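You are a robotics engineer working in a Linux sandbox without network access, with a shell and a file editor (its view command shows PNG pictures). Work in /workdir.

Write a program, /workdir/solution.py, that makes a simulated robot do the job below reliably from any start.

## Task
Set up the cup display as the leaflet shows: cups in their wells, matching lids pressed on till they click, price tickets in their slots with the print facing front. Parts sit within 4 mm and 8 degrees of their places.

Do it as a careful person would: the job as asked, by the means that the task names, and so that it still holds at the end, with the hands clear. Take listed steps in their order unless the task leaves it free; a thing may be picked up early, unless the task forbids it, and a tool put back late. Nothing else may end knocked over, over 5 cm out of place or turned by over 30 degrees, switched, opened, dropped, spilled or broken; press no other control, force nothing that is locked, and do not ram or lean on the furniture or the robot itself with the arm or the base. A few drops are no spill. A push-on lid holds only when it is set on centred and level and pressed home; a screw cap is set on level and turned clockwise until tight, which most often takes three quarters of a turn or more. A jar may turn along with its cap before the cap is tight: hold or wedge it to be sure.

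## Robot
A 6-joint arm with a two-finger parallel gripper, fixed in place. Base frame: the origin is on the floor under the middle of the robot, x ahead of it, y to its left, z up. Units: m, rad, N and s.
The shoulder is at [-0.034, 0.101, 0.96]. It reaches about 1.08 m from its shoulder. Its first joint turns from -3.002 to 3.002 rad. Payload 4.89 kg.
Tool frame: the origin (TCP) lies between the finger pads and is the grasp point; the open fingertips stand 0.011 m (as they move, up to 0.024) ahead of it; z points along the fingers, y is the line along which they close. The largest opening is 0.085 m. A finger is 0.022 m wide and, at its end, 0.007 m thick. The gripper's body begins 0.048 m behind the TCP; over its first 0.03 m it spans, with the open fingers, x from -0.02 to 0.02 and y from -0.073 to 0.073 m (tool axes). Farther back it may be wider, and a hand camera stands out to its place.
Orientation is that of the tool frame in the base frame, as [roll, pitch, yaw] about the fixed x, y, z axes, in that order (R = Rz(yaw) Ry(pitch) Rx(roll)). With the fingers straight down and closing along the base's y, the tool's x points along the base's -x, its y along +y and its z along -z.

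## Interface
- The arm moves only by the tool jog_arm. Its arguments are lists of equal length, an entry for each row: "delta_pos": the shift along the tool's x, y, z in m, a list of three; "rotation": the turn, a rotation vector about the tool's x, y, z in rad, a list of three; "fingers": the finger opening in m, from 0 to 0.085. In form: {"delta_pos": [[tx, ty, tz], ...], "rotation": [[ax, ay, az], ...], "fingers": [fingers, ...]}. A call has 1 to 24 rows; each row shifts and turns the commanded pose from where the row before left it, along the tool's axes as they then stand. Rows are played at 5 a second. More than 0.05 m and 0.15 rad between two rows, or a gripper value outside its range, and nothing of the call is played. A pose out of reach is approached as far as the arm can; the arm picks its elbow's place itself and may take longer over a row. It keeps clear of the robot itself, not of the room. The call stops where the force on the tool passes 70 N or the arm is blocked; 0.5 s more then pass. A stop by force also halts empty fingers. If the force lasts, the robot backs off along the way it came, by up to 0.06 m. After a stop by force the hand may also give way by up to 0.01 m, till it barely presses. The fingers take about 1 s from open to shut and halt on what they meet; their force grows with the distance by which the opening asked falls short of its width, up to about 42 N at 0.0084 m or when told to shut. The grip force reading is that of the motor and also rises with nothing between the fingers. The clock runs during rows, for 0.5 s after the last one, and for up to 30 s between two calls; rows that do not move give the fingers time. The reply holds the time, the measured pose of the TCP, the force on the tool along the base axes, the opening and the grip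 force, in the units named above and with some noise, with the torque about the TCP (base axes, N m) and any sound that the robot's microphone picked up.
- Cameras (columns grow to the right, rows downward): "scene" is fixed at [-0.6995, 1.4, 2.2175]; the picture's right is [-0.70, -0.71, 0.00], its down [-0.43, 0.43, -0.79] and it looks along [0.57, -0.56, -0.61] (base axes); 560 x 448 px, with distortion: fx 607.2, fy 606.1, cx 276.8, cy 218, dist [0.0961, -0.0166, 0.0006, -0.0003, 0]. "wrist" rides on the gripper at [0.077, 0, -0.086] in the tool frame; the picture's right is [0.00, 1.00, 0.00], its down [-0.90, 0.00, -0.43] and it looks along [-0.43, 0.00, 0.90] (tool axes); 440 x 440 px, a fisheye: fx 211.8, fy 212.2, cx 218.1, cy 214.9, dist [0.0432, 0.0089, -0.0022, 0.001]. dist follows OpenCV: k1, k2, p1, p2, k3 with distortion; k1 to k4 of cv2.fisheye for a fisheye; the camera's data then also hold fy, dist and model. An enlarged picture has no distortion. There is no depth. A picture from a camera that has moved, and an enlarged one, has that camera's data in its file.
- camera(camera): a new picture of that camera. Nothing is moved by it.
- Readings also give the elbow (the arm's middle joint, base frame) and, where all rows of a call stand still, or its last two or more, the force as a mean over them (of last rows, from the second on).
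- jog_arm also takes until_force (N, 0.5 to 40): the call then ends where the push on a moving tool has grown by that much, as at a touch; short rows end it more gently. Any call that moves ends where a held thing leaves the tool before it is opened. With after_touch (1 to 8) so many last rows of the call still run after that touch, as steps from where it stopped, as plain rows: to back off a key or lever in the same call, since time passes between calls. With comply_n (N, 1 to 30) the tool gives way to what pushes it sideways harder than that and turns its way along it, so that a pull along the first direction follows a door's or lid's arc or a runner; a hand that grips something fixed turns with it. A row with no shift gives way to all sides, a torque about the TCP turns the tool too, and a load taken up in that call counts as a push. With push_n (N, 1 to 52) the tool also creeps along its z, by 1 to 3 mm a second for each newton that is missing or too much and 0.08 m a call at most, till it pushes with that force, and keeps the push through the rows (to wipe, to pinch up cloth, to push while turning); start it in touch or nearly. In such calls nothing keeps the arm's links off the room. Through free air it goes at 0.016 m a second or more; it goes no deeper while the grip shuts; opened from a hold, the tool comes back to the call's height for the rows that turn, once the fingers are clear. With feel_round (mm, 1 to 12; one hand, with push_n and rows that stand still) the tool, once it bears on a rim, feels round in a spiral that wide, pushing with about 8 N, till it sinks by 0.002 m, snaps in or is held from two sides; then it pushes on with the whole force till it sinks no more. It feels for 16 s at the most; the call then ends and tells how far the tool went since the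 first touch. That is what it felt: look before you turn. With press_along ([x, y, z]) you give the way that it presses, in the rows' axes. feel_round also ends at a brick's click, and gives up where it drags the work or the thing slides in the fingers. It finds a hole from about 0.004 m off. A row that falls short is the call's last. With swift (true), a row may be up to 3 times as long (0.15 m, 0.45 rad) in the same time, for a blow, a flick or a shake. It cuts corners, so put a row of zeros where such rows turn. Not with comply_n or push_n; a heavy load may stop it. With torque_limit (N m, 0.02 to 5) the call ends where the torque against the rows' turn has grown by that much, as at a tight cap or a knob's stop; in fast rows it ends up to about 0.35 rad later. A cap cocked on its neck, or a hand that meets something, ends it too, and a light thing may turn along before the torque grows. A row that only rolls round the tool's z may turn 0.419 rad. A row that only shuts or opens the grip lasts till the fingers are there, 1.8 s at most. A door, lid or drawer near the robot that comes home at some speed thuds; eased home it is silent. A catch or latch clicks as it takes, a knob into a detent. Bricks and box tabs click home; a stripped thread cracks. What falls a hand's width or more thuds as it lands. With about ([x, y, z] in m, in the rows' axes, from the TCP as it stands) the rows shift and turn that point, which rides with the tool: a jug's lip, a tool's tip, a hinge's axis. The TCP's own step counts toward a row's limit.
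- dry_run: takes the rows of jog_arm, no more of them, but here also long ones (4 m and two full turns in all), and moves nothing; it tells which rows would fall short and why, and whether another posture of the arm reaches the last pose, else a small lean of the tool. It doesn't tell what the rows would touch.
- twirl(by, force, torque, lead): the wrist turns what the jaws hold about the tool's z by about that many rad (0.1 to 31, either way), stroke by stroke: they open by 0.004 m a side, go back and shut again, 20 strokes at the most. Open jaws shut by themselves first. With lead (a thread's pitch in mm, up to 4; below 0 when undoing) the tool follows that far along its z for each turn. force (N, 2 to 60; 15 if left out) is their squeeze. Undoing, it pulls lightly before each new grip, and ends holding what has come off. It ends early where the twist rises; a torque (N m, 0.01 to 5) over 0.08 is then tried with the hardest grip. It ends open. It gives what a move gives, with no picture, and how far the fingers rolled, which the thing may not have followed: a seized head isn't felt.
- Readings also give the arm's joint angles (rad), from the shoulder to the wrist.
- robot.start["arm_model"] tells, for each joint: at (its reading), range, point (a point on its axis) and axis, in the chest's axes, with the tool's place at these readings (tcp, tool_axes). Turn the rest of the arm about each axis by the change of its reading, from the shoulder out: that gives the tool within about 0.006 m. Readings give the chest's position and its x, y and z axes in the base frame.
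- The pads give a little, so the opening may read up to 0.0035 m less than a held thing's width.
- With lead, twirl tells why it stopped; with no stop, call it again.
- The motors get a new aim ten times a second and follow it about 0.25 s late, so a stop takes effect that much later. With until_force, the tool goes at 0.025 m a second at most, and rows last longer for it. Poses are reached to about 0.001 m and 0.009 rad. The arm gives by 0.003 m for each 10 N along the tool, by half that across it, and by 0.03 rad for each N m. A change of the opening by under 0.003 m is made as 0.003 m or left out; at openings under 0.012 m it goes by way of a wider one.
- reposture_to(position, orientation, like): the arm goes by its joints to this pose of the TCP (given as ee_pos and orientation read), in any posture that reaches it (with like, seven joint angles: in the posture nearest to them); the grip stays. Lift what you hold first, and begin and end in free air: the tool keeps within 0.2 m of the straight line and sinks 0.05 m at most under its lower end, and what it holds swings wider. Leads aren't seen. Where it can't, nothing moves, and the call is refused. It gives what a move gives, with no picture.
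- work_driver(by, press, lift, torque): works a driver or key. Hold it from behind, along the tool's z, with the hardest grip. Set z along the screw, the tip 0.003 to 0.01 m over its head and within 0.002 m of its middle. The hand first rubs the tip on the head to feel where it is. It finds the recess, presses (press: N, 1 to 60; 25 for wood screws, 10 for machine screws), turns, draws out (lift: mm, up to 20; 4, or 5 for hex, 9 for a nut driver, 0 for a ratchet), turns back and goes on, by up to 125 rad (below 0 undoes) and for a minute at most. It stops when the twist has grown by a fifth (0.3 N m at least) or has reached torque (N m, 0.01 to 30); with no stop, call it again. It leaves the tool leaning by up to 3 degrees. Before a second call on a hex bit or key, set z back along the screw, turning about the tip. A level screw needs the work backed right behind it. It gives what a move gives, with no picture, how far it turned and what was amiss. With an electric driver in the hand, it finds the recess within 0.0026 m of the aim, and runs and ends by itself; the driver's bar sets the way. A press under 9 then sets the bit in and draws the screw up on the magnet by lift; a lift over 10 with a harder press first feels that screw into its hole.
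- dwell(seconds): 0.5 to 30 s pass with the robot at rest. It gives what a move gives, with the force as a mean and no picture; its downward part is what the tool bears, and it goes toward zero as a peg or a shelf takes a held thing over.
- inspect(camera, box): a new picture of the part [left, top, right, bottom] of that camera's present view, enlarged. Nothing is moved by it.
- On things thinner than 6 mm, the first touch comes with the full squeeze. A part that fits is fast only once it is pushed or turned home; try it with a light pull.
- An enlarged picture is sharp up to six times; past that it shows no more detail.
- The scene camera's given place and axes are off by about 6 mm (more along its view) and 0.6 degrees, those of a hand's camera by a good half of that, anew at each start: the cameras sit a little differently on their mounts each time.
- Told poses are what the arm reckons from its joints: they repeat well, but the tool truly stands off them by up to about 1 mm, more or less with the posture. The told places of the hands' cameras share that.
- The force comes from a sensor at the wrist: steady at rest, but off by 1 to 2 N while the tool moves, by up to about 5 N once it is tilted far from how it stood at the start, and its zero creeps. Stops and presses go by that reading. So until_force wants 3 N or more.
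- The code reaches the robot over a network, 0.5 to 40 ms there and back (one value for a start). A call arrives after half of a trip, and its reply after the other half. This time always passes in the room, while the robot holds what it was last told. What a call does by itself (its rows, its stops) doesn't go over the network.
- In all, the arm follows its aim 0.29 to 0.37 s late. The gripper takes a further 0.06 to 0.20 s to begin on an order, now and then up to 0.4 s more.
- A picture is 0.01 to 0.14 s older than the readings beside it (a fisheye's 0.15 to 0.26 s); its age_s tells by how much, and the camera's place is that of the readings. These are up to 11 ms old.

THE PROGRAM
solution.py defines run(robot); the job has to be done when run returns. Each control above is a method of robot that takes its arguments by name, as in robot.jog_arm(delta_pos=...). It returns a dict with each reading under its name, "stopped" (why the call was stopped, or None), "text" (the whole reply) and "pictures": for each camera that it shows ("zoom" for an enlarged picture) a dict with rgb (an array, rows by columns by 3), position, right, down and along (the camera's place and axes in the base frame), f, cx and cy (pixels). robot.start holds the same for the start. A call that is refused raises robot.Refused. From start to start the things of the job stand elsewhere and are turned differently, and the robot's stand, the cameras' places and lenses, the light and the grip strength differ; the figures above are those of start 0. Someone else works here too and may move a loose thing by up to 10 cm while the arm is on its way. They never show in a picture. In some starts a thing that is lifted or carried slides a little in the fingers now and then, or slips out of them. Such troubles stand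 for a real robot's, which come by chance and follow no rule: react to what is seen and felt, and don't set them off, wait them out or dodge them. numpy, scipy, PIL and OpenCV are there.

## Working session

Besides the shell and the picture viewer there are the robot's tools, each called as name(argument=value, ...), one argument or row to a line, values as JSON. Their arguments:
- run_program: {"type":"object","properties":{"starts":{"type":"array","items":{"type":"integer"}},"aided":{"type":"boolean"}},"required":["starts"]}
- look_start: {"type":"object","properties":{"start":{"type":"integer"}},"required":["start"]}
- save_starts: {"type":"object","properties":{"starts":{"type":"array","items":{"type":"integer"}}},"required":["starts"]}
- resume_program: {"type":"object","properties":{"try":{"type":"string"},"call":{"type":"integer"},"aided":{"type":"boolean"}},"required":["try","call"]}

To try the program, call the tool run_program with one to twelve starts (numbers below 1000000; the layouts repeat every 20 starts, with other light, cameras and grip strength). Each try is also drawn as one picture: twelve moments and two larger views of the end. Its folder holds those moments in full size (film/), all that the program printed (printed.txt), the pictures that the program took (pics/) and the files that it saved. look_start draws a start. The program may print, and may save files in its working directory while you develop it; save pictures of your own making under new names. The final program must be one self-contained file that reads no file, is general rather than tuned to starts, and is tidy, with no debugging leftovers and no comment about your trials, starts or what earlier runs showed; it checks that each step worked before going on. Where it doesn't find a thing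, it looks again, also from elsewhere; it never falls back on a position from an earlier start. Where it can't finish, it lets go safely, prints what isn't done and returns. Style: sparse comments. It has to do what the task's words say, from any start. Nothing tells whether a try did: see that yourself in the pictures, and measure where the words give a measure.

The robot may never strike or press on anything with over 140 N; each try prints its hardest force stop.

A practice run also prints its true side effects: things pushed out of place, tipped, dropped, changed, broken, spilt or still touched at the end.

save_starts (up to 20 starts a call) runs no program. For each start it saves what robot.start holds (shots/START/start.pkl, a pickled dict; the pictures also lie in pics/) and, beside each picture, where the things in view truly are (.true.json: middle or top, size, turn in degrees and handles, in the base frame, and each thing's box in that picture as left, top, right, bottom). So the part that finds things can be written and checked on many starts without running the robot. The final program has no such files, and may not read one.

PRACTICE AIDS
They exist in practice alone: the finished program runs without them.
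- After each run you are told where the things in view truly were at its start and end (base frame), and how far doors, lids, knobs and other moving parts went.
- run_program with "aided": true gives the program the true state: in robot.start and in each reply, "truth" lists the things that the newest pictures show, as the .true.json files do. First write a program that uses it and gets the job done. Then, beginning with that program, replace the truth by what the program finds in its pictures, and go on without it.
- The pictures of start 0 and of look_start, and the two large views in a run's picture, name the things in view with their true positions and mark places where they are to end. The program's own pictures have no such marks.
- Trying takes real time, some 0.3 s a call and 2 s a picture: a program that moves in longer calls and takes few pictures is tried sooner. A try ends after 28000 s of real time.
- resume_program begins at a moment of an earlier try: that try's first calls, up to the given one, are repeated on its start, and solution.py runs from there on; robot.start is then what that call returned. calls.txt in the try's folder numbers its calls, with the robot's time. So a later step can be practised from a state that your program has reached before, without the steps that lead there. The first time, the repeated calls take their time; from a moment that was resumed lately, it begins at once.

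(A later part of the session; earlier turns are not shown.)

```bash
cd /workdir && cat src/a_head.py src/b_vision.py
```

```text
"""Sets up the cup display: cups into their wells, lids onto the cups, price tickets into their slots."""
from collections import Counter
from contextlib import suppress
from dataclasses import dataclass, replace
from functools import lru_cache
from itertools import product

import cv2
import numpy as np
from scipy.ndimage import gaussian_filter1d
from scipy.optimize import least_squares
from scipy.spatial.transform import Rotation

# The leaflet's order, from left to right as seen from the front.
COLOURS = ("yellow", "red", "green", "orange", "blue", "purple")
HUES, WOOD_HUE = (48, 4, 125, 26, 220, 268), 36
LEAST_SATURATION = (0.60, 0.45, 0.28, 0.62, 0.40, 0.26)
LEAST_SUPPORT = {"cup": 0.5, "lid": 0.65, "ticket": 0.55}

CUP_HEIGHT = (0.0345, 0.0390, 0.0442, 0.0505, 0.0550, 0.0600)
CUP_RADIUS = (0.0185, 0.0200, 0.0220, 0.0240, 0.0255, 0.0270)
FOOT_SHARE, RIM_TUBE, RIM_WIDTH = 0.75, 0.001, 0.0012
LID_OVERHANG, LID_HEIGHT, LID_ABOVE_RIM = 0.0028, 0.009, 0.003
TICKET = np.array([0.002, 0.044, 0.036])
RACK_TOP, RACK_FLOOR, RACK_HALF_WIDTH = 0.012, 0.002, 0.013

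# Stand frame: origin on the board under the middle of the wells, x to the back, y to the left.
WELL_RADIUS = (0.0163, 0.0175, 0.0190, 0.0204, 0.0215, 0.0225)
PITCH, HALF_LENGTH = 0.06782, 0.2144
FRONT, SLOT_X, STEP_X, BACK = -0.0859, -0.0700, -0.0359, 0.0359
LOWER_TIER, UPPER_TIER = 0.015, 0.034
WELL_DEPTH, SLOT_DEPTH, SLOT_HALF_LENGTH = 0.012, 0.010, 0.0229
WORK_HALF_WIDTH = 0.545
USUAL_BOARD_HEIGHT = 0.732

UP = np.array([0.0, 0.0, 1.0])
FINGERS_DOWN = np.diag([-1.0, 1.0, -1.0])
WIDE_OPEN, PAD_HALF_WIDTH = 0.085, 0.011
LEANS = (0, 0.1, 0.2, 0.3, 0.45, 0.6, 0.75, -0.1, -0.2, -0.3, -0.45, -0.6, -0.75, -0.9, -1.0, -1.1)


class Trouble(Exception):
    """A step did not work."""


def turn(vector):
    return Rotation.from_rotvec(vector).as_matrix()


def turn_vector(matrix):
    return Rotation.from_matrix(matrix).as_rotvec()


def unit(v):
    return v / (np.linalg.norm(v, axis=-1, keepdims=True) + 1e-12)


def wrap(angle):
    return (angle + np.pi) % (2 * np.pi) - np.pi


def ring(radius, z, count=48):
    a = np.linspace(0, 2 * np.pi, count, endpoint=False)
    return np.stack([radius * np.cos(a), radius * np.sin(a), np.full(count, z)], 1)


def corners(xs, ys, zs):
    return np.array([[x, y, z] for x in xs for y in ys for z in zs])


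def disc(width):
    return cv2.getStructuringElement(cv2.MORPH_ELLIPSE, (max(int(width), 1),) * 2)


def hand_axes(yaw, lean=0.0):
    """Fingers down, turned by yaw, and leaning so that they point away from the camera's side."""
    return turn(UP * yaw) @ turn([0, -lean, 0]) @ FINGERS_DOWN


@dataclass(frozen=True)
class Pose:
    p: np.ndarray
    R: np.ndarray

    def __call__(self, points):
        return np.asarray(points) @ self.R.T + self.p

    def __matmul__(self, other):
        return Pose(self(other.p), self.R @ other.R)

    @property
    def inverse(self):
        return Pose(-self.R.T @ self.p, self.R.T)

    @property
    def yaw(self):
        return np.arctan2(self.R[1, 0], self.R[0, 0])

    @property
    def tilt(self):
        return np.arccos(np.clip(self.R[2, 2], -1, 1))

    def shifted(self, shift):
        return Pose(self.p + shift, self.R)

    def nudged(self, twist):
        return Pose(self.p + twist[:3], turn(twist[3:]) @ self.R)

    def twist_to(self, other):
        return np.r_[other.p - self.p, turn_vector(other.R @ self.R.T)]


def upright(p, yaw=0.0):
    return Pose(np.array(p, float), turn(UP * yaw))


def tip_reach(opening):
    """How far the fingertips stand ahead of the TCP."""
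    return np.sqrt(0.0575 ** 2 - (opening / 2 - 0.0057) ** 2) - 0.0335


def hand_pieces(opening):
    """The hand as convex pieces in the tool frame."""
    tip, y = tip_reach(opening), opening / 2
    swing = 0.8 * (1 - np.clip(opening / WIDE_OPEN, 0, 1)) - 0.12
    knuckle_y, knuckle_z = 0.0376 + 0.0317 * np.cos(swing), -0.0835 + 0.0317 * np.sin(swing)
    profiles = [
        (0.0110, [(y, tip), (y + 0.007, tip), (y + 0.013, tip - 0.005), (y + 0.013, tip - 0.038), (y, tip - 0.038)]),
        (0.0135, [(y + 0.003, tip - 0.038), (y + 0.013, tip - 0.036), (y + 0.031, tip - 0.047),
                  (knuckle_y, knuckle_z), (knuckle_y - 0.014, knuckle_z - 0.006), (y + 0.003, tip - 0.05)]),
        (0.0195, [(y + 0.002, tip - 0.042), (y + 0.012, tip - 0.040), (0.019, -0.078), (0.007, -0.078)])]
    pieces = [np.array([[x, side * py, pz] for x in (-half, half) for py, pz in profile])
              for half, profile in profiles for side in (-1, 1)]
    return pieces + [np.vstack([corners((-0.014, 0.014), (-0.03, 0.03), (-0.048,)), ring(0.038, -0.08, 12)])]


@lru_cache(maxsize=None)
def hand_cloud(millimetres):
    """Points all over the hand at this opening, its camera and the wrist, in the tool frame."""
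    pieces = hand_pieces(millimetres / 1000) + [corners((0.058, 0.102), (-0.02, 0.02), (-0.074, -0.1))]
    points = [(piece[:, None] + piece[None]).reshape(-1, 3) / 2 if len(piece) <= 12 else piece for piece in pieces]
    points += [ring(radius, z, 12) for radius, z in ((0.04, -0.11), (0.042, -0.15), (0.045, -0.19), (0.06, -0.24))]
    return np.unique(np.vstack(points).round(4), axis=0)


class Part:
    """A cup, lid or ticket. Its frame is at its middle with z up; a ticket's print faces -x.

    What is below its floor is hidden in a slot or well. Its home is where it was found at first.
    """

    def __init__(self, kind, index):
        self.kind, self.index = kind, index
        self.name = f"{COLOURS[index]} {kind}"
        self.pose = self.home = self.last_seen = self.in_hand = None
        self.floor = -np.inf
        self.placed = False
        if kind == "cup":
            self.radius, self.height = CUP_RADIUS[index], CUP_HEIGHT[index]
            tube = [(self.radius - RIM_TUBE * (1 - np.cos(a)), self.height / 2 - RIM_TUBE * (1 - np.sin(a)))
                    for a in np.radians([-45, 0, 45, 90])]
            self.points = np.vstack([ring(FOOT_SHARE * self.radius, -self.height / 2)] + [ring(r, z) for r, z in tube])
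        elif kind == "lid":
            self.radius, self.height = CUP_RADIUS[index] + LID_OVERHANG, LID_HEIGHT
            self.points = np.vstack([ring(self.radius, -LID_HEIGHT / 2), ring(self.radius, LID_HEIGHT / 2 - 0.001),
                                     ring(self.radius - 0.0005, LID_HEIGHT / 2)])
        else:
            self.radius, self.height = TICKET[1] / 2, TICKET[2]
            self.points = corners(*[(-s / 2, s / 2) for s in TICKET])

    def shape(self, pose):
        """Its points at this pose, as far as they show."""
        return np.maximum(pose(self.points), [-np.inf, -np.inf, self.floor])

    def stands_on_edge(self, pose):
        return self.kind == "ticket" and pose.R[2, 2] > 0.8

    def resting(self, point, axes):
        """Its pose when it is turned like this and set down on the point."""
        return Pose(point - UP * (self.points @ axes[2]).min(), axes)

    def forget(self):
        if self.pose is not None:
            self.last_seen = self.pose.p
        self.pose, self.placed = None, False


class View:
    """A picture with its camera. The mount is the correction of the camera's told pose."""

    def __init__(self, picture, mount=np.zeros(6), hand=None, opening=WIDE_OPEN, white=np.ones(3)):
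        self.picture, self.hand, self.opening, self.white = picture, hand, opening, white
        self.rgb = np.asarray(picture["rgb"])[..., :3].astype(np.float32)
        self.size = np.array(self.rgb.shape[1::-1])
        self.focal = np.array([picture["f"], picture.get("fy", picture["f"])])
        self.centre = np.array([picture["cx"], picture["cy"]]) - 0.5
        axes = Rotation.from_matrix(np.stack([picture[k] for k in ("right", "down", "along")], 1)).as_matrix()
        self.told = Pose(np.array(picture["position"], float), axes)
        self.remount(mount)
        self._labels = self._hand_mask = None

    def remount(self, mount):
        self.camera = self.told @ Pose(mount[:3], turn(mount[3:]))

    def project(self, points):
        return self.project_local((np.asarray(points) - self.camera.p) @ self.camera.R)

    def project_local(self, q):
        k = self.picture.get("dist")
        if self.picture.get("model") == "fisheye":
            angle = np.arctan2(np.linalg.norm(q[..., :2], axis=-1), q[..., 2])[..., None]
            xy = unit(q[..., :2]) * angle * (1 + sum(c * angle ** (2 * i + 2) for i, c in enumerate(k)))
        else:
            xy = q[..., :2] / np.maximum(q[..., 2:], 1e-3)
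            if k is not None:
                r2 = (xy ** 2).sum(-1, keepdims=True)
                xy = xy * (1 + k[0] * r2 + k[1] * r2 ** 2)
        return xy * self.focal + self.centre

    def ray(self, pixels):
        xy = (np.asarray(pixels) - self.centre) / self.focal
        return np.concatenate([xy, np.ones(xy.shape[:-1] + (1,))], -1) @ self.camera.R.T

    def on_level(self, pixels, z):
        ray = self.ray(pixels)
        return self.camera.p + ray * (z - self.camera.p[2]) / np.minimum(ray[..., 2:], -1e-3)

    def scale(self, point):
        """Pixels per metre at this point."""
        return self.focal[0] / max((point - self.camera.p) @ self.camera.R[:, 2], 0.02)

    def inside(self, pixels, border=2):
        return ((pixels >= border) & (pixels <= self.size - 1 - border)).all(-1)

    def sample(self, image, pixels):
        if not len(pixels):
            return np.zeros(pixels.shape[:-1] + image.shape[2:], image.dtype)
        grid = np.clip(pixels, -1e4, 1e4).astype(np.float32)
        grid = grid[:, None] if grid.ndim == 2 else grid
        values = cv2.remap(image, grid, None, cv2.INTER_LINEAR, borderMode=cv2.BORDER_REPLICATE)
        return values.reshape(pixels.shape[:-1] + image.shape[2:])

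    def silhouette(self, *solids, grow=0):
        mask = np.zeros(self.rgb.shape[:2], np.uint8)
        for points in solids:
            pixels = np.clip(self.project(points), -2e4, 2e4)
            cv2.fillConvexPoly(mask, cv2.convexHull(np.round(pixels * 8).astype(np.int32)), 1, shift=3)
        return cv2.dilate(mask, np.ones((2 * grow + 1,) * 2, np.uint8)) if grow else mask

    @property
    def hand_mask(self):
        if self._hand_mask is None:
            pieces = [] if self.hand is None else [self.hand(piece) for piece in hand_pieces(self.opening)]
            self._hand_mask = self.silhouette(*pieces, grow=int(self.focal[0] * 0.005) + 1)
        return self._hand_mask

    @property
    def labels(self):
        """For each pixel the index of its colour, or -1 for wood, white, grey and black."""
        if self._labels is None:
            balanced = cv2.GaussianBlur(self.rgb, (0, 0), 0.8) / np.float32(255 * self.white)
            hue, saturation, value = cv2.split(cv2.cvtColor(balanced, cv2.COLOR_RGB2HSV))
            saturation = saturation * value / (value + 0.01)

            def distance(shade, low, high):
                angle = np.radians(hue - shade)
                along = saturation * np.cos(angle)
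                return np.hypot(saturation * np.sin(angle), along - np.clip(along, low, high))

            distances = [distance(WOOD_HUE, -0.05, 0.56)] + [distance(h, low, 1) for h, low in zip(HUES, LEAST_SATURATION)]
            self._labels = np.where(value > 0.07, np.argmin(distances, 0) - 1, -1)
        return self._labels

    def blobs(self, mask, scale):
        """The patches of a mask, each filled out to its convex hull."""
        mask = mask.astype(np.uint8)
        count, patches = cv2.connectedComponents(cv2.dilate(mask, disc(scale * 0.002 + 2)))
        areas = np.bincount(patches[mask > 0], minlength=count)
        hulls = [cv2.convexHull(cv2.findNonZero(mask * (patches == i))) for i in np.flatnonzero(areas > 30e-6 * scale ** 2)]
        return [cv2.fillConvexPoly(np.zeros_like(mask), hull, 1) for hull in hulls]

    def edges(self, pixels, normals, reach, rising=None):
        """Offset along each normal, and strength, of the best edge: any change of colour, or a rise in a given image."""
        steps = np.arange(-reach - 2, reach + 2.01, 0.5)
        line = pixels[:, None] + steps[:, None] * normals[:, None]
        across = normals[:, None, ::-1] * [1, -1]
        image = self.rgb if rising is None else np.ascontiguousarray(rising, np.float32)
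        profile = sum(self.sample(image, line + k * across) for k in (-1.5, 0, 1.5)) / 3
        slope = 2 * gaussian_filter1d(profile, 1.6, axis=1, order=1)[:, 3:-3]
        if rising is None:
            slope = np.linalg.norm(slope - 0.6 * slope.mean(2, keepdims=True), axis=2)
        middle = slope[:, 1:-1]
        peaks = np.where((middle >= slope[:, :-2]) & (middle > slope[:, 2:]), middle, 0)
        steps, rows = steps[4:-4], np.arange(len(pixels))
        best = (peaks / (1 + (steps / reach) ** 2)).argmax(1)
        a, b, c = (slope[rows, best + i] for i in range(3))
        return steps[best] + 0.25 * np.clip((a - c) / np.minimum(a - 2 * b + c, -1e-6), -1, 1), peaks[rows, best]


def outline(view, part, pose, hidden=None, count=160):
    """Visible points of a part's outline, in its own frame, with their pixels and outward normals."""
    points = part.shape(pose)
    sunk = points[:, 2] <= part.floor
    pixels = view.project(points)
    order = cv2.convexHull(pixels.astype(np.float32), returnPoints=False)[:, 0]
    start, end = order, np.roll(order, -1)
    sides = pixels[end] - pixels[start]
    lengths = np.linalg.norm(sides, axis=1) + 1e-9
    travelled = (np.arange(count) + 0.5) / count * lengths.sum()
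    side = np.minimum(np.searchsorted(np.cumsum(lengths), travelled), len(order) - 1)
    share = 1 - (np.cumsum(lengths)[side] - travelled) / lengths[side]
    world = points[start[side]] + share[:, None] * (points[end[side]] - points[start[side]])
    normals = unit(sides[side][:, ::-1] * [1, -1])
    at = view.project(world)
    normals *= np.sign(((at - pixels.mean(0)) * normals).sum(1, keepdims=True))
    seen = view.inside(at, 4) & ~(sunk[start[side]] & sunk[end[side]])
    seen &= view.sample(view.hand_mask if hidden is None else hidden, at) == 0
    return pose.inverse(world[seen]), at[seen], normals[seen]


def box_edges(view, part, pose, hidden=None):
    """Like outline, for all of a ticket's edges that face the camera."""
    half, eye = TICKET / 2, pose.inverse(view.camera.p)
    points, directions = [], []
    for axis in range(3):
        u, v = (axis + 1) % 3, (axis + 2) % 3
        for a, b in ((-1, -1), (-1, 1), (1, -1), (1, 1)):
            if a * eye[u] > half[u] + 0.004 * (u == 0) or b * eye[v] > half[v] + 0.004 * (v == 0):
                line = np.zeros((12, 3))
                line[:, u], line[:, v] = a * half[u], b * half[v]
                line[:, axis] = np.linspace(-1, 1, 12) * half[axis] * (0.9 if axis else 0.4)
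                points.append(line)
                directions.append(np.tile(np.eye(3)[axis], (12, 1)))
    local, directions = np.vstack(points), np.vstack(directions)
    world = pose(local)
    at = view.project(world)
< truncated lines 337-392 >
...fsets.append(offset[found])
                total += len(at)
        if total < 20 or sum(map(len, offsets)) < 8:
            return Fit(pose, 0.0, 0.0)
        rows, offsets, twist = np.vstack(rows), np.concatenate(offsets), np.zeros(6)
        for width in np.geomspace(reach, reach / 4, 6):
            weights = 0.5 / (1 + ((offsets - rows @ twist) / width) ** 2) ** 2
            twist = np.linalg.solve((rows.T * weights) @ rows + basis.T @ basis,
                                    (rows.T * weights) @ offsets + basis.T @ basis @ pose.twist_to(prior))
        pose = pose.nudged(twist)
        support, shown = (abs(offsets - rows @ twist) < 1).sum() / total, total / 160 / len(views)
    return Fit(pose, support, shown)


def fit_part(part, pose, *arguments, **options):
    """The best of several fits. Seen from above, a standing ticket's edges lie so close that it is tried from several places."""
    best = fit_outline(part, pose, *arguments, **options, by_colour=True)
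    for shift, angle in product((0, -0.002, 0.002), (0, -0.06, 0.06)) if part.stands_on_edge(pose) else [(0, 0)]:
        if best.support < 0.92:
            fit = fit_outline(part, pose @ upright([shift, 0, 0], angle), *arguments, **options)
            best = max(best, fit, key=lambda fit: fit.support)
    return best


def support_of(part, pose, views, hidden):
    """The share of the part's edges that the views bear out, when each view may be off by a little."""
    return np.mean([fit_outline(part, pose, [view], [0.0007] * 3 + [0.002] * 3, hidden=[mask], reaches=(4, 2.5, 2)).support
                    for view, mask in zip(views, hidden)])


def colour_of(part):
    return cv2.cvtColor(np.float32([[[HUES[part.index], 1, 1]]]), cv2.COLOR_HSV2RGB)[0, 0]


DIRECTIONS = ring(1, 0, 32)[:, :2]


def extent(pixels):
    """How far a set of pixels reaches in each direction."""
    return (pixels @ DIRECTIONS.T).max(-2)


def blob_extent(blob):
    return extent(cv2.convexHull(cv2.findNonZero(blob))[:, 0].astype(float)) + 0.3


def misfit(view, part, poses, reach):
    """For each pose, how badly the part's silhouette matches a blob's extent."""
    points = np.stack([part.shape(pose)[::1 if part.kind == "ticket" else 2] for pose in poses])
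    excess = (reach - extent(view.project(points))) / view.scale(poses[0].p) * 1000
    return np.log1p(abs(excess) * np.where(excess > 0, 1.0, 0.5)).mean(1)


def centred_on(view, part, pose, reach):
    """The pose shifted at its height until its silhouette lies on a blob's extent."""
    for width in (1.0, 0.01, 0.003, 0.002):
        excess = reach - extent(view.project(part.shape(pose)))
        weights = 1 / (1 + (np.minimum(excess, 0) / (width * view.scale(pose.p))) ** 2)
        shift = np.linalg.lstsq(DIRECTIONS * weights[:, None], excess * weights, rcond=None)[0]
        pose = Pose(view.on_level(view.project(pose.p) + shift, pose.p[2]), pose.R)
    return pose


def blob_middle(blob):
    return np.array(cv2.minEnclosingCircle(cv2.findNonZero(blob))[0])


def triangulate(views, pixels):
    """The point nearest to the rays through these pixels, and by how much they miss it."""
    rays = [unit(view.ray(pixel)) for view, pixel in zip(views, pixels)]
    across = np.vstack([np.eye(3) - np.outer(ray, ray) for ray in rays])
    eyes = np.concatenate([a @ view.camera.p for a, view in zip(np.split(across, len(views)), views)])
    point = np.linalg.lstsq(across, eyes, rcond=None)[0]
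    return point, np.linalg.norm(across @ point - eyes)


def likely_poses(part, views, blobs, middle, count=6):
    """Distinct poses near the middle in which the part would cast these blobs, whichever way it lies."""
    turns = Rotation.random(4000 if part.kind == "ticket" else 1200, random_state=0).as_matrix()
    local = part.points[::1 if part.kind == "ticket" else 3]
    reaches = [blob_extent(blob) for blob in blobs]
    slopes = [DIRECTIONS @ (view.project(middle + 1e-3 * np.eye(3)) - view.project(middle)).T * 1e3 for view in views]
    slope = np.vstack([s / view.scale(middle) for s, view in zip(slopes, views)])
    places = np.tile(middle, (len(turns), 1))
    for width in (1.0, 0.004, 0.002, 0.002):
        points = np.maximum(local @ turns.transpose(0, 2, 1) + places[:, None], [-np.inf, -np.inf, part.floor])
        excess = np.hstack([(reach - extent(view.project(points))) / view.scale(middle)
                            for view, reach in zip(views, reaches)])
        weighted = slope.T * (1 / (1 + (np.minimum(excess, 0) / width) ** 2))[:, None]
        places = places + np.linalg.solve(weighted @ slope, weighted @ excess[..., None])[..., 0]
    costs = np.log1p(abs(excess) * np.where(excess > 0, 1000, 500)).mean(1)
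    poses = []
    for i in np.argsort(costs)[:150]:
        likeness = [abs(np.diag(pose.R.T @ turns[i])).min() if part.kind == "ticket" else pose.R[:, 2] @ turns[i][:, 2]
                    for pose in poses]
        if len(poses) < count and max(likeness, default=0) < 0.97:
            poses.append(Pose(places[i], turns[i]))
    return poses


def coloured(view, part, pose, hidden=None):
    """Whether most of the part's outline has the part's colour just inside."""
    _, at, normals = outline(view, part, pose, hidden)
    inset = (0.001 if part.kind == "ticket" else 0.0025) * view.scale(pose.p)
    inside = np.round(at - normals * inset).astype(int).clip(0, view.size - 1)
    return len(at) > 10 and (view.labels[inside[:, 1], inside[:, 0]] == part.index).mean() > 0.5


def levelled(part, pose, level):
    """A pose in which the part all but lies flat, or stands on its foot, is made exactly so."""
    axis = pose.R[:, 0 if part.kind == "ticket" else 2]
    if abs(axis[2]) < np.cos(0.11):
        return pose
    axes = turn(np.cross(axis, UP * np.sign(axis[2]))) @ pose.R
    rest = part.resting(np.r_[pose.p[:2], level], axes)
    return rest if abs(rest.p[2] - pose.p[2]) < 0.003 else Pose(pose.p, axes)


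def read_print(part, pose, views, upright_only=False):
    """Of a ticket's four like poses the one that fits its print, whose label is on its upper half."""
    poses = [pose @ Pose(np.zeros(3), np.diag(signs)) for signs in ((1, 1, 1), (1, -1, -1), (-1, -1, 1), (-1, 1, -1))]
    label = corners([-TICKET[0] / 2], np.linspace(-0.016, 0.016, 15), np.linspace(0.002, 0.007, 4))

    def score(pose):
        shares = [(view.sample((view.labels != part.index).astype(np.uint8), view.project(pose(label))) > 0).mean()
                  for view in views if unit(pose.inverse(view.camera.p))[0] < -0.12]
        return (min(shares) if shares else 0.5) + 0.02 * (pose.R[0, 0] + pose.R[2, 2])

    return max(poses[::2] if upright_only else poses, key=score)


def read_lid(part, pose, views):
    """Of a lid's two like poses the one that fits its looks: its top has a dark groove, its hollow side a light rim."""
    over = Pose(np.zeros(3), np.diag([1.0, -1.0, -1.0]))
    rings = np.stack([ring(part.radius - inset / 1000, LID_HEIGHT / 2) for inset in (0.8, 1.4, 2.6, 3.2, 3.8, 5, 5.6, 7)])

    def top_shows(view, pose):
        at = view.project(pose(rings))
        shown = view.inside(at) & (view.sample((view.labels == part.index).astype(np.uint8), at) > 0)
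        light = np.log(view.sample(view.rgb, at).max(2) + 5)[:, shown.all(0)]
        rim, groove = light[:2].max(0) - light[2:4].mean(0), light[[4, 7]].mean(0) - light[5:7].min(0)
        return np.clip(groove - rim, -0.15, 0.15).sum()

    heights = [unit(pose.inverse(view.camera.p))[2] for view in views]
    score = sum(height ** 3 * top_shows(view, pose if height > 0 else pose @ over) for view, height in zip(views, heights))
    return pose if score > 0 else pose @ over


def right_way_round(part, pose, views):
    return pose if part.kind == "cup" else (read_lid if part.kind == "lid" else read_print)(part, pose, views)


def ticket_shift(view, pose):
    """How far a ticket that is seen edge-on in the fingers stands from this pose, in its own axes; or None."""
    eye = pose.inverse(view.camera.p)
    end = np.sign(eye[1]) * TICKET[1] / 2
    across, heights = np.linspace(-0.005, 0.005, 101), np.arange(0.015, -0.05, -0.0002)
    patch = view.sample(view.rgb, view.project(pose(corners(across, [end], heights))).reshape(len(across), -1, 2))
    tint = np.log(gaussian_filter1d(patch, 1.5, axis=1) + 15)
    tint -= tint.mean(2, keepdims=True)
    tint -= np.median(tint[[0, -1]], axis=(0, 1))
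    middle = 10 + np.convolve(np.linalg.norm(tint[:, :120].mean(1), axis=1), np.ones(21), "valid").argmax()
    strip = tint[middle - 4:middle + 5].mean(0)
    own = np.median(strip[:75], axis=0)
    beyond = np.flatnonzero(strip @ own < 0.45 * own @ own)
    if np.linalg.norm(own) < 0.08 or not len(beyond) or beyond[0] < 20:
        return None
    along = eye[1] + (end - eye[1]) * (eye[2] + TICKET[2] / 2) / (eye[2] - heights[beyond[0]]) - end
    return np.array([across[middle], along, 0])


def row_y(index):
    return (2.5 - index) * PITCH


def stand_edges(eye, wells):
    """Points on the stand's clear edges for a camera at eye, with normals toward their whiter side (stand frame)."""
    groups = [(ring(WELL_RADIUS[i], UPPER_TIER, 36) + [0, row_y(i), 0], ring(1, 0, 36)) for i in wells]
    along = np.linspace(-0.97, 0.97, 70) * HALF_LENGTH
    if eye[0] > FRONT + 0.002:
        groups.append((corners([FRONT], along, [LOWER_TIER]), [1, 0, 0]))
    if eye[0] < BACK - 0.002:
        groups.append((corners([BACK], along, [UPPER_TIER]), [-1, 0, 0]))
    for side in (-1, 1):
        if side * eye[1] < HALF_LENGTH - 0.002:
            groups.append((corners(np.linspace(-0.03, 0.03, 12), [side * HALF_LENGTH], [UPPER_TIER]), [0, -side, 0]))
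            groups.append((corners(np.linspace(-0.08, -0.05, 8), [side * HALF_LENGTH], [LOWER_TIER]), [0, -side, 0]))
        ends = [row_y(i) + side * SLOT_HALF_LENGTH for i in range(6)]
        groups.append((corners([SLOT_X - 0.0004, SLOT_X + 0.0004], ends, [LOWER_TIER]), [0, side, 0]))
    return (np.vstack([points for points, _ in groups]),
            np.vstack([np.broadcast_to(normals, points.shape) for points, normals in groups]))


def match_stand(view, stand, reach, wells, hidden):
    """The stand's edge points in view, where the picture has their edges, the normals, and which were found."""
    local, outward = stand_edges(stand.inverse(view.camera.p), wells)
    at = view.project(stand(local))
    normals = unit(view.project(stand(local + 1e-4 * np.cross(UP, outward))) - at)[:, ::-1] * [1, -1]
    normals *= np.sign(((view.project(stand(local + 1e-4 * outward)) - at) * normals).sum(1, keepdims=True))
    seen = view.inside(at, 6) & (view.sample(hidden, at) == 0)
    if not seen.any():
        return local[seen], at[seen], normals[seen], np.zeros(0, bool)
    offset, strength = view.edges(at[seen], normals[seen], reach, view.rgb[..., 2])
    return local[seen], at[seen] + offset[:, None] * normals[seen], normals[seen], strength > 2


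def slide_stand(view, stand, wells, hidden):
    """The stand's pose as this one view alone has it, up to some centimetres from the guess."""
    local, outward = stand_edges(stand.inverse(view.camera.p), wells)
    offsets = np.linspace(-0.027, 0.027, 37)
    shifts = corners(offsets, offsets, [0])
    blue = cv2.GaussianBlur(view.rgb[..., 2], (0, 0), 2)
    dark, light = (view.project(stand(local + side * outward) + shifts[:, None]) for side in (-0.0012, 0.0012))
    seen = view.inside(dark) & (view.sample(hidden, dark) == 0)
    scores = (np.clip(view.sample(blue, light) - view.sample(blue, dark), -5, 15) * seen).sum(1)
    return fit_stand([view], stand.shifted(shifts[scores.argmax()]), np.zeros(6), (9, 5), False, wells, [hidden])[0]


def fit_stand(views, stand, mount, reaches, calibrate, wells, hidden, leads=None):
    """The stand's pose, the camera's mount and the share of the stand's edges that the views bear out."""
    spread = np.r_[0.05, 0.05, 0.02, 0.001, 0.001, 0.2, [0.003] * 3, [0.006] * 3]
    x = np.zeros(12 if calibrate else 6)

    def errors(x):
        for view in views if calibrate else ():
            view.remount(mount + x[6:])
        pose = stand.nudged(x[:6])
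        return np.concatenate([((view.project(pose(local[found])) - at[found]) * normals[found]).sum(1)
                               for view, (local, at, normals, found) in zip(views, matches)])

    for reach in reaches:
        poses = leads or [stand.nudged(x[:6])] * len(views)
        matches = [match_stand(view, pose, reach, wells, mask) for view, pose, mask in zip(views, poses, hidden)]
        x = least_squares(lambda x: np.r_[errors(x), 0.3 * x / spread[:len(x)]], x, f_scale=reach / 4,
                          loss="soft_l1" if leads else "cauchy", x_scale=spread[:len(x)], max_nfev=25).x
        leads = None
    support = (abs(errors(x)) < 0.8).sum() / max(sum(len(match[0]) for match in matches), 60)
    return stand.nudged(x[:6]), mount + x[6:] if calibrate else mount, support


def white_of(views, stand):
    """The colour that the white stand has in these views, with a mean of one."""
    top = stand(corners((FRONT + 0.005, BACK - 0.005), (-HALF_LENGTH + 0.01, HALF_LENGTH - 0.01), [UPPER_TIER - 0.008]))
    pixels = np.vstack([view.rgb[(view.silhouette(top) > view.hand_mask)] for view in views])
    pixels = pixels[(pixels.max(1) < 245) & (pixels.min(1) > 70)]
    return np.median(pixels / pixels.mean(1, keepdims=True), axis=0) if len(pixels) else np.ones(3)


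def find_white_oblong(view, board, wells):
    """Finds the stand as a white oblong in a wide picture; gives its pose, or None."""
    cell = 0.002
    grid = np.stack(np.meshgrid(np.arange(0.1, 1.25, cell), np.arange(-0.85, 0.85, cell), [board + 0.026],
                                indexing="ij"), -1)[:, :, 0]
    pixels = view.project(grid)
    _, saturation, value = cv2.split(cv2.cvtColor(view.sample(view.rgb, pixels) / 255, cv2.COLOR_RGB2HSV))
    best, best_support = None, 0.4
    for limit in (0.17, 0.10, 0.24):
        white = ((saturation < limit) & (value > 0.35) & view.inside(pixels)).astype(np.uint8)
        white = cv2.morphologyEx(white, cv2.MORPH_OPEN, np.ones((3, 3), np.uint8))
        for contour in cv2.findContours(white, cv2.RETR_LIST, cv2.CHAIN_APPROX_SIMPLE)[0]:
            box = grid[0, 0, :2] + cv2.boxPoints(cv2.minAreaRect(contour))[:, ::-1] * cell
            short, long = sorted((box[1] - box[0], box[2] - box[1]), key=np.linalg.norm)
            if not (0.36 < np.linalg.norm(long) < 0.52 and 0.09 < np.linalg.norm(short) < 0.18):
                continue
            for back in (unit(short), -unit(short)):
                guess = upright([*(box.mean(0) - back * (FRONT + BACK) / 2), board], np.arctan2(back[1], back[0]))
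                pose, _, support = fit_stand([view], guess, np.zeros(6), (6, 4, 2, 2), False, wells, [view.hand_mask])
                if support > best_support:
                    best, best_support = pose, support
        if best_support > 0.7:
            break
    return best
```

```bash
cd /workdir && sed -n 145,210p src/b_vision.py; cat src/c_arm.py
```

```text
                points.append(line)
                directions.append(np.tile(np.eye(3)[axis], (12, 1)))
    local, directions = np.vstack(points), np.vstack(directions)
    world = pose(local)
    at = view.project(world)
    normals = unit(view.project(pose(local + 1e-4 * directions)) - at)[:, ::-1] * [1, -1]
    seen = view.inside(at, 4) & (world[:, 2] > part.floor)
    seen &= view.sample(view.hand_mask if hidden is None else hidden, at) == 0
    return local[seen], at[seen], normals[seen]


def mouth(view, part, pose, hidden=None):
    """The near inner edge of a cup's rim, bright against the dark inside; normals point out of the opening."""
    local = ring(part.radius - RIM_WIDTH, part.height / 2 - 0.3 * RIM_TUBE)
    eye = unit(pose.inverse(view.camera.p))
    local = local[(unit(local[:, :2]) @ unit(eye[:2]) > 0.45) & (eye[2] > 0.5)]
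    at = view.project(pose(local))
    along = unit(view.project(pose(local + 1e-3 * np.cross(UP, local))) - at)
    normals = along[:, ::-1] * [1, -1]
    normals *= np.sign(((at - view.project(pose(UP * part.height / 2))) * normals).sum(1, keepdims=True))
    seen = view.inside(at, 4) & (view.sample(view.hand_mask if hidden is None else hidden, at) == 0)
    return local[seen], at[seen], normals[seen]


@dataclass
class Fit:
    pose: Pose
    support: float
    shown: float


def features(view, part, pose, hidden, by_colour):
    """The part's edge points in view, each set with the image in which its edge is a rise, if there is one."""
    if by_colour:
        return [(outline(view, part, pose, hidden), 50 * (view.labels != part.index))]
    if part.kind == "ticket" and abs(unit(pose.inverse(view.camera.p))[0]) < 0.25:
        return [(box_edges(view, part, pose, hidden), None)]
    found = [(outline(view, part, pose, hidden), None)]
    if part.kind == "cup":
        found.append((mouth(view, part, pose, hidden), view.rgb[..., np.argmax(colour_of(part))]))
    return found


def fit_outline(part, pose, views, spread, axes=np.eye(3), hidden=None, reaches=(6, 4, 2.5, 2, 2), by_colour=False):
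    """Lays a part's outline on the edges in the views. Spread: how far it may shift and turn about the axes."""
    prior = pose
    hidden = hidden or [view.hand_mask for view in views]
    basis = np.kron(np.eye(2), axes.T) / np.array(spread)[:, None]
    support = shown = 0.0
    for reach in reaches:
        rows, offsets, total = [], [], 0
        for view, mask in zip(views, hidden):
            for (local, at, normals), rising in features(view, part, pose, mask, by_colour and reach > 3):
                if not len(at):
                    continue
                offset, strength = view.edges(at, normals, reach, rising)
                world = pose(local)
                gradient = np.stack([((view.project(world + 1e-5 * e) - at) * normals).sum(1) for e in np.eye(3)], 1) / 1e-5
                found = strength > 1.8
                rows.append(np.hstack([gradient, np.cross(world - pose.p, gradient)])[found])
                offsets.append(offset[found])
                total += len(at)
        if total < 20 or sum(map(len, offsets)) < 8:
            return Fit(pose, 0.0, 0.0)
        rows, offsets, twist = np.vstack(rows), np.concatenate(offsets), np.zeros(6)
        for width in np.geomspace(reach, reach / 4, 6):
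def heading_of(R):
    """Splits the hand's axes into a yaw and what is left of the turn from pointing straight down."""
    x, y, z, w = Rotation.from_matrix(R @ FINGERS_DOWN).as_quat()
    yaw = wrap(2 * np.arctan2(z, w))
    return yaw, turn_vector(turn(-UP * yaw) @ R @ FINGERS_DOWN)


def between(a, b, share):
    """A pose on the way from a to b; the wrist never turns through its rear."""
    (yaw_a, lean_a), (yaw_b, lean_b) = heading_of(a.R), heading_of(b.R)
    axes = turn(UP * (yaw_a + share * (yaw_b - yaw_a))) @ turn(lean_a + share * (lean_b - lean_a)) @ FINGERS_DOWN
    return Pose(a.p + share * (b.p - a.p), axes)


class Arm:
    """Moves to absolute poses. Rows count from the commanded pose, which is estimated from the readings."""

    UNSURE = np.diag([0.002] * 3 + [0.005] * 3) ** 2
    SCATTER = np.diag([0.0003] * 3 + [0.0012] * 3) ** 2

    def __init__(self, robot):
        self.robot, self.reply = robot, robot.start
        self.aim, self.doubt = self.pose, self.UNSURE.copy()
        self.fingers = WIDE_OPEN
        self.sounds = []
        model = robot.start["arm_model"]
        joints = np.array(model["point"]) + robot.start["chest position"]
        across, approach = np.array(model["axis"][1]), np.array(model["axis"][6])
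        tcp = np.array(model["tcp"]) + robot.start["chest position"]

        def in_plane(v):
            return np.linalg.norm(v - (v @ across) * across)

        self.shoulder = joints[0]
        self.stretch = in_plane(joints[3] - joints[1]) + in_plane(joints[4] - joints[3])
        self.tool_length = (tcp - joints[5]) @ approach
        wrist = tcp - approach * self.tool_length
        self.wrist_link, self.sidestep = np.linalg.norm(wrist - joints[5]), (wrist - joints[0]) @ across

    @property
    def pose(self):
        return Pose(np.array(self.reply["ee_pos"]), Rotation.from_euler("xyz", self.reply["orientation"]).as_matrix())

    @property
    def opening(self):
        return self.reply["opening"]

    def call(self, control, **arguments):
        try:
            return getattr(self.robot, control)(**arguments)
        except self.robot.Refused as refusal:
            raise Trouble(f"the robot refused: {refusal}") from refusal

    def wrist_joints(self, pose):
        """Where the wrist's three joints stand at this pose, from the hand to the forearm's end."""
        wrist = pose.p - pose.R[:, 2] * self.tool_length
        x, y, _ = wrist - self.shoulder
        bearing = np.arctan2(y, x) - np.arcsin(self.sidestep / max(np.hypot(x, y), 0.2))
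        across = np.array([-np.sin(bearing), np.cos(bearing), 0])
        bend = wrist - self.wrist_link * unit(np.cross(pose.R[:, 2], across))
        return np.array([wrist, bend, bend - self.sidestep * across])

    def reaches(self, pose):
        wrist, bend, forearm_end = self.wrist_joints(pose) - self.shoulder
        yaw, bearing = heading_of(pose.R)[0], np.arctan2(forearm_end[1], forearm_end[0])
        return (np.linalg.norm(wrist[:2]) > 0.25 and np.linalg.norm(forearm_end) < self.stretch - 0.012
                and abs(yaw - bearing) < 2.75 and abs(yaw) < 2.9 and abs(pose.R[:, 2] @ unit(bend - forearm_end)) < 0.92)

    def move(self, *goals, fingers=None, step=0.045, rest=0, free=True, **options):
        """Goes through the goals in straight lines. Gives the reason if the move was stopped."""
        self.fingers = self.fingers if fingers is None else float(np.clip(fingers, 0, WIDE_OPEN))
        path = [self.aim]
        for goal in goals:
            start = path[-1]
            (yaw_a, lean_a), (yaw_b, lean_b) = heading_of(start.R), heading_of(goal.R)
            angle = abs(yaw_b - yaw_a) + np.linalg.norm(lean_b - lean_a)
            count = int(np.ceil(max(np.linalg.norm(goal.p - start.p) / step, angle / 0.14) - 1e-6))
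            path += [start] * (count > 0 and len(path) > 1) + [between(start, goal, (i + 1) / count) for i in range(count)]
        path += [path[-1]] * max(rest, 2 - len(path))
        for first in range(0, len(path) - 1, 24):
            leg = path[first:first + 25]
            rows = [a.inverse @ b for a, b in zip(leg, leg[1:])]
            self.reply = self.call("jog_arm", delta_pos=[row.p.tolist() for row in rows],
                                   rotation=[turn_vector(row.R).tolist() for row in rows],
                                   fingers=[self.fingers] * len(rows), **options)
            if self.reply.get("heard"):
                self.sounds.append(str(self.reply["heard"]))
            if self.reply["stopped"]:
                self._note_stop(leg, "until_force" in options)
                return self.reply["stopped"]
        self._note_arrival(path[-1], free)
        return None

    def _note_stop(self, leg, expected):
        way = leg[-1].p - leg[0].p
        if expected and np.linalg.norm(way) > 1e-4:
            way = unit(way)
            on_line = leg[0].p + way * ((self.pose.p - leg[0].p) @ way)
            if np.linalg.norm(on_line - self.pose.p) < 0.002 and np.allclose(leg[0].R, leg[-1].R, atol=0.003):
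                self.aim = Pose(on_line, leg[-1].R)
                self.doubt[:3, :3] += np.outer(way, way) * 0.002 ** 2
                return
        self.aim, self.doubt = self.pose, self.UNSURE.copy()

    def _note_arrival(self, goal, free):
        carry = np.eye(6)
        carry[:3, 3:] = np.cross(np.eye(3), goal.p - self.aim.p).T
        self.doubt = carry @ self.doubt @ carry.T + self.SCATTER * 0.01
        self.aim = goal
        if free:
            error = goal.twist_to(self.pose)
            if error @ np.linalg.solve(self.doubt + self.SCATTER, error) > 30:
                self.doubt += self.UNSURE
            gain = self.doubt @ np.linalg.inv(self.doubt + self.SCATTER)
            self.aim, self.doubt = goal.nudged(gain @ error), (np.eye(6) - gain) @ self.doubt

    def centre_over(self, goal, tolerance=0.0005):
        """Corrects the tool's place in free air until it stands over the goal."""
        for _ in range(2):
            error = (goal.p - self.pose.p) * [1, 1, 0]
            if np.linalg.norm(error) < tolerance or self.move(self.aim.shifted(0.8 * error), rest=1):
                break

    def feel(self, shift, force, step=0.002):
        """Moves until it meets this force; says whether it did."""
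        return bool(self.move(self.aim.shifted(shift), step=step, until_force=force, free=False))

    def grip(self, opening, rows=3):
        self.move(fingers=opening, rest=rows, free=False)

    def rise(self, height):
        self.move(self.aim.shifted(UP * height), step=0.012, rest=2)
```

```bash
cd /workdir && cat src/d_table.py
```

```text
@dataclass
class Block:
    """An obstacle: a rounded oblong standing on the board. A loose one may have been moved since it was seen."""
    pose: Pose
    half: tuple
    radius: float
    top: float
    loose: bool = False

    def distance(self, points):
        local = abs(self.pose.inverse(points)[..., :2]) - self.half
        return np.linalg.norm(np.maximum(local, 0), axis=-1) + np.minimum(local.max(-1), 0) - self.radius

    def solid(self, bottom):
        x, y = self.half
        return self.pose(corners((-x, x), (-y, y), np.array([bottom, self.top]) - self.pose.p[2]))

    def screens(self, point, eye):
        """Whether it stands between the eye and a point that is beside it and lower."""
        return point[2] < self.top and 0 < self.distance(point + 0.003 * unit(eye - point)) < self.distance(point) - 0.0003


@dataclass
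class Grasp:
    hand: Pose
    in_hand: Pose
    width: float
    by_edges: bool
    touches_down: bool
    cost: float
    goal: Pose = None
    final: bool = False

    @property
    def thin(self):
        return self.width == TICKET[0]

    @property
    def wide(self):
        """The opening on the way down to the part."""
        return self.width + (0.010 if self.by_edges else 0.012 if self.thin else 0.014)

    @property
    def slack(self):
        """The opening that lets the part go."""
        return self.width + (0.0045 if self.thin else 0.008 if self.by_edges else 0.012)

    @property
    def tight(self):
        """The opening asked while holding; a ticket's edges get only a light squeeze."""
        return max(self.width - (0.004 if self.by_edges else 0.008), 0)

    def holds_at(self, opening):
        return self.tight + 0.001 < opening < self.width + (0.0012 if self.thin else 0.004)


class Table:
    """What is known of the things on the table, and where the hand has room among them."""

    def __init__(self, arm):
        self.arm = arm
        self.stand = self.origin = None
        self.cups, self.lids, self.tickets = ([Part(kind, i) for i in range(6)] for kind in ("cup", "lid", "ticket"))
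        self.parts = self.cups + self.lids + self.tickets
        self.clutter = []

    @property
    def board(self):
        return USUAL_BOARD_HEIGHT if self.stand is None else self.stand.p[2]

    @property
    def facing(self):
        """The heading that looks square at the stand from the robot's side."""
        return wrap(2 * self.stand.yaw) / 2

    @property
    def empty_wells(self):
        return [cup.index for cup in self.cups if not cup.placed]

    @property
    def held(self):
        return next((part for part in self.parts if part.in_hand is not None), None)

    def move_stand(self, stand):
        for part in self.parts:
            if part.placed:
                part.pose = stand @ self.stand.inverse @ part.pose
        self.stand = stand
        if not any(part.home for part in self.parts):
            self.origin = upright(stand.p, self.facing)

    def place_of(self, part):
        if part.kind == "ticket":
            return self.stand @ upright([SLOT_X, row_y(part.index), LOWER_TIER - SLOT_DEPTH + part.height / 2])
        cup = self.cups[part.index]
        well = self.stand @ upright([0, row_y(part.index), UPPER_TIER - WELL_DEPTH + cup.height / 2])
        if part.kind == "cup":
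            return well
        rim = (cup.pose or well)(UP * cup.height / 2)
        return Pose(np.r_[rim[:2], well.p[2] + cup.height / 2 + LID_ABOVE_RIM - LID_HEIGHT / 2], self.stand.R)

    def in_place(self, part, pose):
        place = self.place_of(part)
        error = place.twist_to(pose)
        angle = np.linalg.norm(error[3:]) if part.kind == "ticket" else pose.tilt
        return np.linalg.norm(error[:3]) < 0.003 and angle < np.radians(6)

    def fixtures(self):
        """The stand's two tiers, then the rack."""
        tiers = [Block(self.stand @ upright([(a + b) / 2, 0, 0]), ((b - a) / 2, HALF_LENGTH), 0, self.board + top)
                 for a, b, top in ((FRONT, STEP_X, LOWER_TIER), (STEP_X, BACK, UPPER_TIER))]
        return tiers + [Block(upright(ticket.home.p, ticket.home.yaw), (RACK_HALF_WIDTH, 0.042), 0, self.board + RACK_TOP)
                        for ticket in self.tickets if ticket.home]

    def level_at(self, point):
        return max([self.board] + [block.top for block in self.fixtures() if block.distance(point) < -0.003])

    def on_stand(self, point):
        return any(tier.distance(point) < 0 for tier in self.fixtures()[:2])

    def blocks(self, skip=None):
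        if self.stand is None:
            return []
        leaflet = Block(self.origin @ upright([0.3, 0, 0]), (0.15, 0.19), 0, self.board + 0.28)
        blocks = self.fixtures() + [leaflet] + self.clutter
        for part in self.parts:
            if part.pose is None or part is skip or part.in_hand is not None:
                continue
            points = part.pose(part.points)
            if part.kind != "ticket" and abs(part.pose.R[2, 2]) > 0.98:
                blocks.append(Block(upright(part.pose.p), (0, 0), part.radius, points[:, 2].max(), not part.placed))
            else:
                centre, size, angle = cv2.minAreaRect(points[:, :2].astype(np.float32))
                blocks.append(Block(upright([*centre, 0], np.radians(angle)), np.array(size) / 2, 0, points[:, 2].max()))
        return blocks

    def bulk(self, hand, opening):
        """Points all over the hand and the wrist's joints at this pose."""
        joints = self.arm.wrist_joints(hand)[:, None] + np.vstack([ring(0.065, -0.03, 8), -0.068 * UP])
        return np.vstack([hand(hand_cloud(round(opening * 1000))), joints.reshape(-1, 3)])

    def allows(self, hand):
        """Whether the arm reaches this pose within the work area, and so keeps off the walls."""
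        return self.arm.reaches(hand) and abs(self.origin.inverse(self.bulk(hand, WIDE_OPEN))[:, 1]).max() < WORK_HALF_WIDTH

    def room(self, hand, opening, blocks, ground=np.inf):
        """The least sideways room round the hand as it comes down to this pose; -1 where it cannot get there."""
        points = self.bulk(hand, opening)
        fingers = hand.inverse(points)[:, 2] > -0.04
        if (points[:, 2] < min(self.board, ground) + np.where(fingers, -0.002, 0.008)).any():
            return -1
        if not (self.allows(hand) and self.arm.reaches(hand.shifted(UP * 0.06))):
            return -1
        lowest = points[:, 2].min()
        return min([0.05] + [block.distance(points[points[:, 2] < block.top + 0.003]).min() for block in blocks
                             if block.top + 0.003 > lowest and block.distance(hand.p) < 0.45])

    def safe_height(self, start, goal, fingers):
        """How high the TCP has to be for the hand and its load to pass over everything on the way."""
        load = self.held.in_hand(self.held.points) if self.held else np.zeros((0, 3))
        angle = abs(heading_of(goal.R)[0] - heading_of(start.R)[0]) + np.linalg.norm(turn_vector(start.R.T @ goal.R))
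        count = 1 + int(np.ceil(np.linalg.norm(goal.p - start.p) / 0.02 + angle / 0.2))
        way = [between(start, goal, share) for share in np.linspace(0, 1, count)]
        points = np.vstack([cloud - UP * pose.p[2] for pose in way
                            for cloud in (self.bulk(pose, self.arm.opening)[::2], self.bulk(pose, fingers)[1::2], pose(load))])
        heights = [self.board - points[:, 2].min()]
        for block in self.blocks():
            near = block.distance(points) < (0.11 if block.loose else 0.02)
            heights.append(block.top - points[near, 2].min(initial=np.inf))
        return max(heights) + 0.013

    def travel(self, goal, fingers=None):
        """Goes up, across above everything near the way, and down to the goal."""
        arm, start = self.arm, self.arm.aim
        fingers = arm.fingers if fingers is None or self.held else fingers
        straight = np.linalg.norm((goal.p - start.p)[:2]) < 0.004 and np.allclose(goal.R, start.R, atol=0.05)
        height = 0 if straight else self.safe_height(start, goal, fingers)
        raised = [pose.shifted(UP * max(height - pose.p[2], 0)) for pose in (start, goal)]
        stop = None
        if fingers != arm.fingers and height > start.p[2] + 0.002:
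            stop = arm.move(raised[0], step=0.03)
        stop = stop or arm.move(*raised, goal, fingers=fingers, rest=2, step=0.035 if self.held else 0.045)
        if stop:
            raise Trouble(f"the way was cut short: {stop}")

    def holds(self, part, pose):
        """Where a part can be held: its frame, the closing line, width, point between the pads, depth and cost."""
        if part.kind != "ticket":
            axis = pose.R[:, 2]
            spots = [(0, 2 * part.radius, 0.0025, 0)]
            if part.kind == "cup":
                spots = [(part.height / 2, 2 * part.radius, 0.017, 0), (part.height / 2, 2 * part.radius, 0.011, 1),
                         (-0.005, (1 + FOOT_SHARE) * part.radius, 0.004, 3)]
            for across in ring(1, 0, 36) @ self.stand.R.T:
                if abs(across @ axis) < 0.1:
                    across = unit(across - (across @ axis) * axis)
                    frame = Pose(pose.p, np.stack([across, np.cross(axis, across), axis], 1))
                    yield from ((frame, across, width, pose(UP * z), depth, cost) for z, width, depth, cost in spots)
            return
        for sign in (1, -1):
            if part.stands_on_edge(pose):
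                for depth, cost in ((0.012, 0), (0.008, 0.4)):
                    yield pose, sign * pose.R[:, 0], TICKET[0], pose(UP * part.height / 2), depth, cost
            for line, along in ((1, 2), (2, 1)):
                for offset in (-0.01, 0, 0.01) if abs(pose.R[2, line]) < 0.4 else ():
                    yield pose, sign * pose.R[:, line], TICKET[line], pose.p + offset * pose.R[:, along], 0.008, 4 + 20 * abs(offset)

    def grasps(self, part, pose):
        bottom = max(pose(part.points)[:, 2].min(), part.floor)
        for frame, across, width, point, depth, cost in self.holds(part, pose):
            by_edges = part.kind == "ticket" and width > TICKET[0]
            down = unit(across * across[2] - UP)
            for lean in LEANS:
                x, z = np.array([[np.cos(lean), np.sin(lean)], [-np.sin(lean), np.cos(lean)]]) @ [np.cross(across, down), down]
                spare = point[2] - bottom - (0 if by_edges else 0.002) - PAD_HALF_WIDTH * abs(x[2]) - width / 2 * abs(across[2])
                cornered = spare < (0 if by_edges else -0.002)
                if cornered:
                    corner = point - UP * (point[2] - bottom - width / 2 * abs(across[2]))
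                    tip = corner + x * PAD_HALF_WIDTH * np.sign(x[2]) * (abs(lean) > 0.05)
                else:
                    tip = point + z * min(depth, spare / -z[2])
                hand = Pose(tip - z * tip_reach(width), np.stack([x, across, z], 1))
                touches_down = cornered or by_edges and spare < -z[2] * depth
                yield Grasp(hand, hand.inverse @ frame, width, by_edges, touches_down, cost)

    def best_grasp(self, part, goals, heading, least_room):
        """The grasp and goal with room round the hand at both ends that need the least turning and leaning."""
        def effort(hand, wanted):
            yaw, lean = np.arctan2(-hand.R[0, 1], hand.R[1, 1]), np.arccos(np.clip(-hand.R[2, 2], -1, 1))
            return 0.3 * abs(wrap(yaw - wanted)) + 0.3 * (abs(yaw) > 1.8) + 2 * lean * (1 + lean)

        def strain(hand, opening, blocks, least):
            room = self.room(hand, opening, blocks, bottom)
            return 150 * max(0.01 - room, 0) + 1000 * max(0.002 - room, 0) if room > least else np.inf

        blocks = self.blocks(part)
        bottom = part.pose(part.points)[:, 2].min()
        beside = [block for block in blocks if block.top > bottom + 0.002]
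        usual = self.facing - np.pi / 2
        grasps = [replace(grasp, cost=grasp.cost + effort(grasp.hand, usual if heading is None else heading))
                  for grasp in self.grasps(part, part.pose)]
        best, best_cost = None, np.inf
        for grasp in sorted(grasps, key=lambda grasp: grasp.cost):
            if grasp.cost >= best_cost:
                break
            cost = grasp.cost + strain(grasp.hand, grasp.wide, beside, least_room)
            for goal in goals:
                hand = goal @ grasp.in_hand.inverse
                total = cost + effort(hand, usual)
                if total < best_cost:
                    total += strain(hand, grasp.slack, blocks, -0.001)
                    if total < best_cost:
                        best, best_cost = replace(grasp, goal=goal), total
        return best

    def free_spots(self, part):
        """Places on the board that cups or lids have left, the roomiest and nearest first."""
        blocks = self.blocks(part)
        spots = [np.r_[other.home.p[:2], self.board] for other in self.cups + self.lids if other.home]
        rooms = [min(block.distance(spot) for block in blocks) for spot in spots]
        scores = [min(room, 0.07) - 0.1 * np.linalg.norm(spot[:2]) for room, spot in zip(rooms, spots)]
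        return [spots[i] for i in np.argsort(scores)[::-1] if rooms[i] > part.radius + 0.008][:5]

    def stages(self, part):
        """Where a part may be brought next, best first: its place, or a free spot to lie more handily."""
        place = self.place_of(part)
        if part.kind != "ticket":
            yield True, [place, place @ upright(np.zeros(3), np.pi)]
        elif part.pose.R[2, 0] < 0.5:
            yield True, [place]
        blocks = self.blocks(part)
        if part.kind == "ticket":
            print_up, toppling, print_down = (turn([0, angle, 0]) for angle in (np.pi / 2, 0.2, -np.pi / 2))
            ways = [[print_up], [toppling, toppling @ turn([np.pi, 0, 0])], [print_down]]
        else:
            lying = 1.46 if part.kind == "cup" else np.pi / 2
            ways = [[turn([angle, 0, 0]) for angle in angles] for angles in ([0], [lying, -lying], [np.pi])]
        for attitudes in ways:
            goals = [part.resting(spot, turn(UP * yaw) @ axes) for spot in self.free_spots(part)
                     for yaw in np.arange(8) * np.pi / 4 for axes in attitudes]
            yield False, [goal for goal in goals if abs(goal.R[2, 2]) > 0.5 or self.can_raise(goal, blocks)]

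    def can_raise(self, pose, blocks):
        """Whether a hand that leans far over has room to take a lying part, so as to turn it up."""
        top = np.arctan2(pose.R[1, 2], pose.R[0, 2])
        print_down = pose.R[2, 0] > 0.5
        ways = [hand_axes(top, 0.75), hand_axes(top + np.pi, 0.75)] if print_down else [hand_axes(top, -1.0)]
        return any(self.room(Pose(pose.p - axes[:, 2] * 0.035, axes), 0.06, blocks) > 0.015 for axes in ways)

    def plan(self, part, heading, least_room):
        for final, goals in self.stages(part):
            grasp = self.best_grasp(part, goals, heading, least_room) if goals else None
            if grasp:
                return replace(grasp, final=final)
        raise Trouble("the hand has no room to take it")

    def parking(self, part, opening):
        """A pose in which the held part can be put down."""
        blocks, axes = self.blocks(), (self.arm.pose @ part.in_hand).R
        poses = [part.home] if part.kind == "ticket" and part.home else []
        poses += [part.resting(spot, turn(UP * yaw) @ axes) for yaw in (0, np.pi / 2, -np.pi / 2) for spot in self.free_spots(part)]
        for pose in poses:
            if self.room(pose @ part.in_hand.inverse, opening, blocks) > 0:
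                return pose
        raise Trouble("there is no room to put it down")
```

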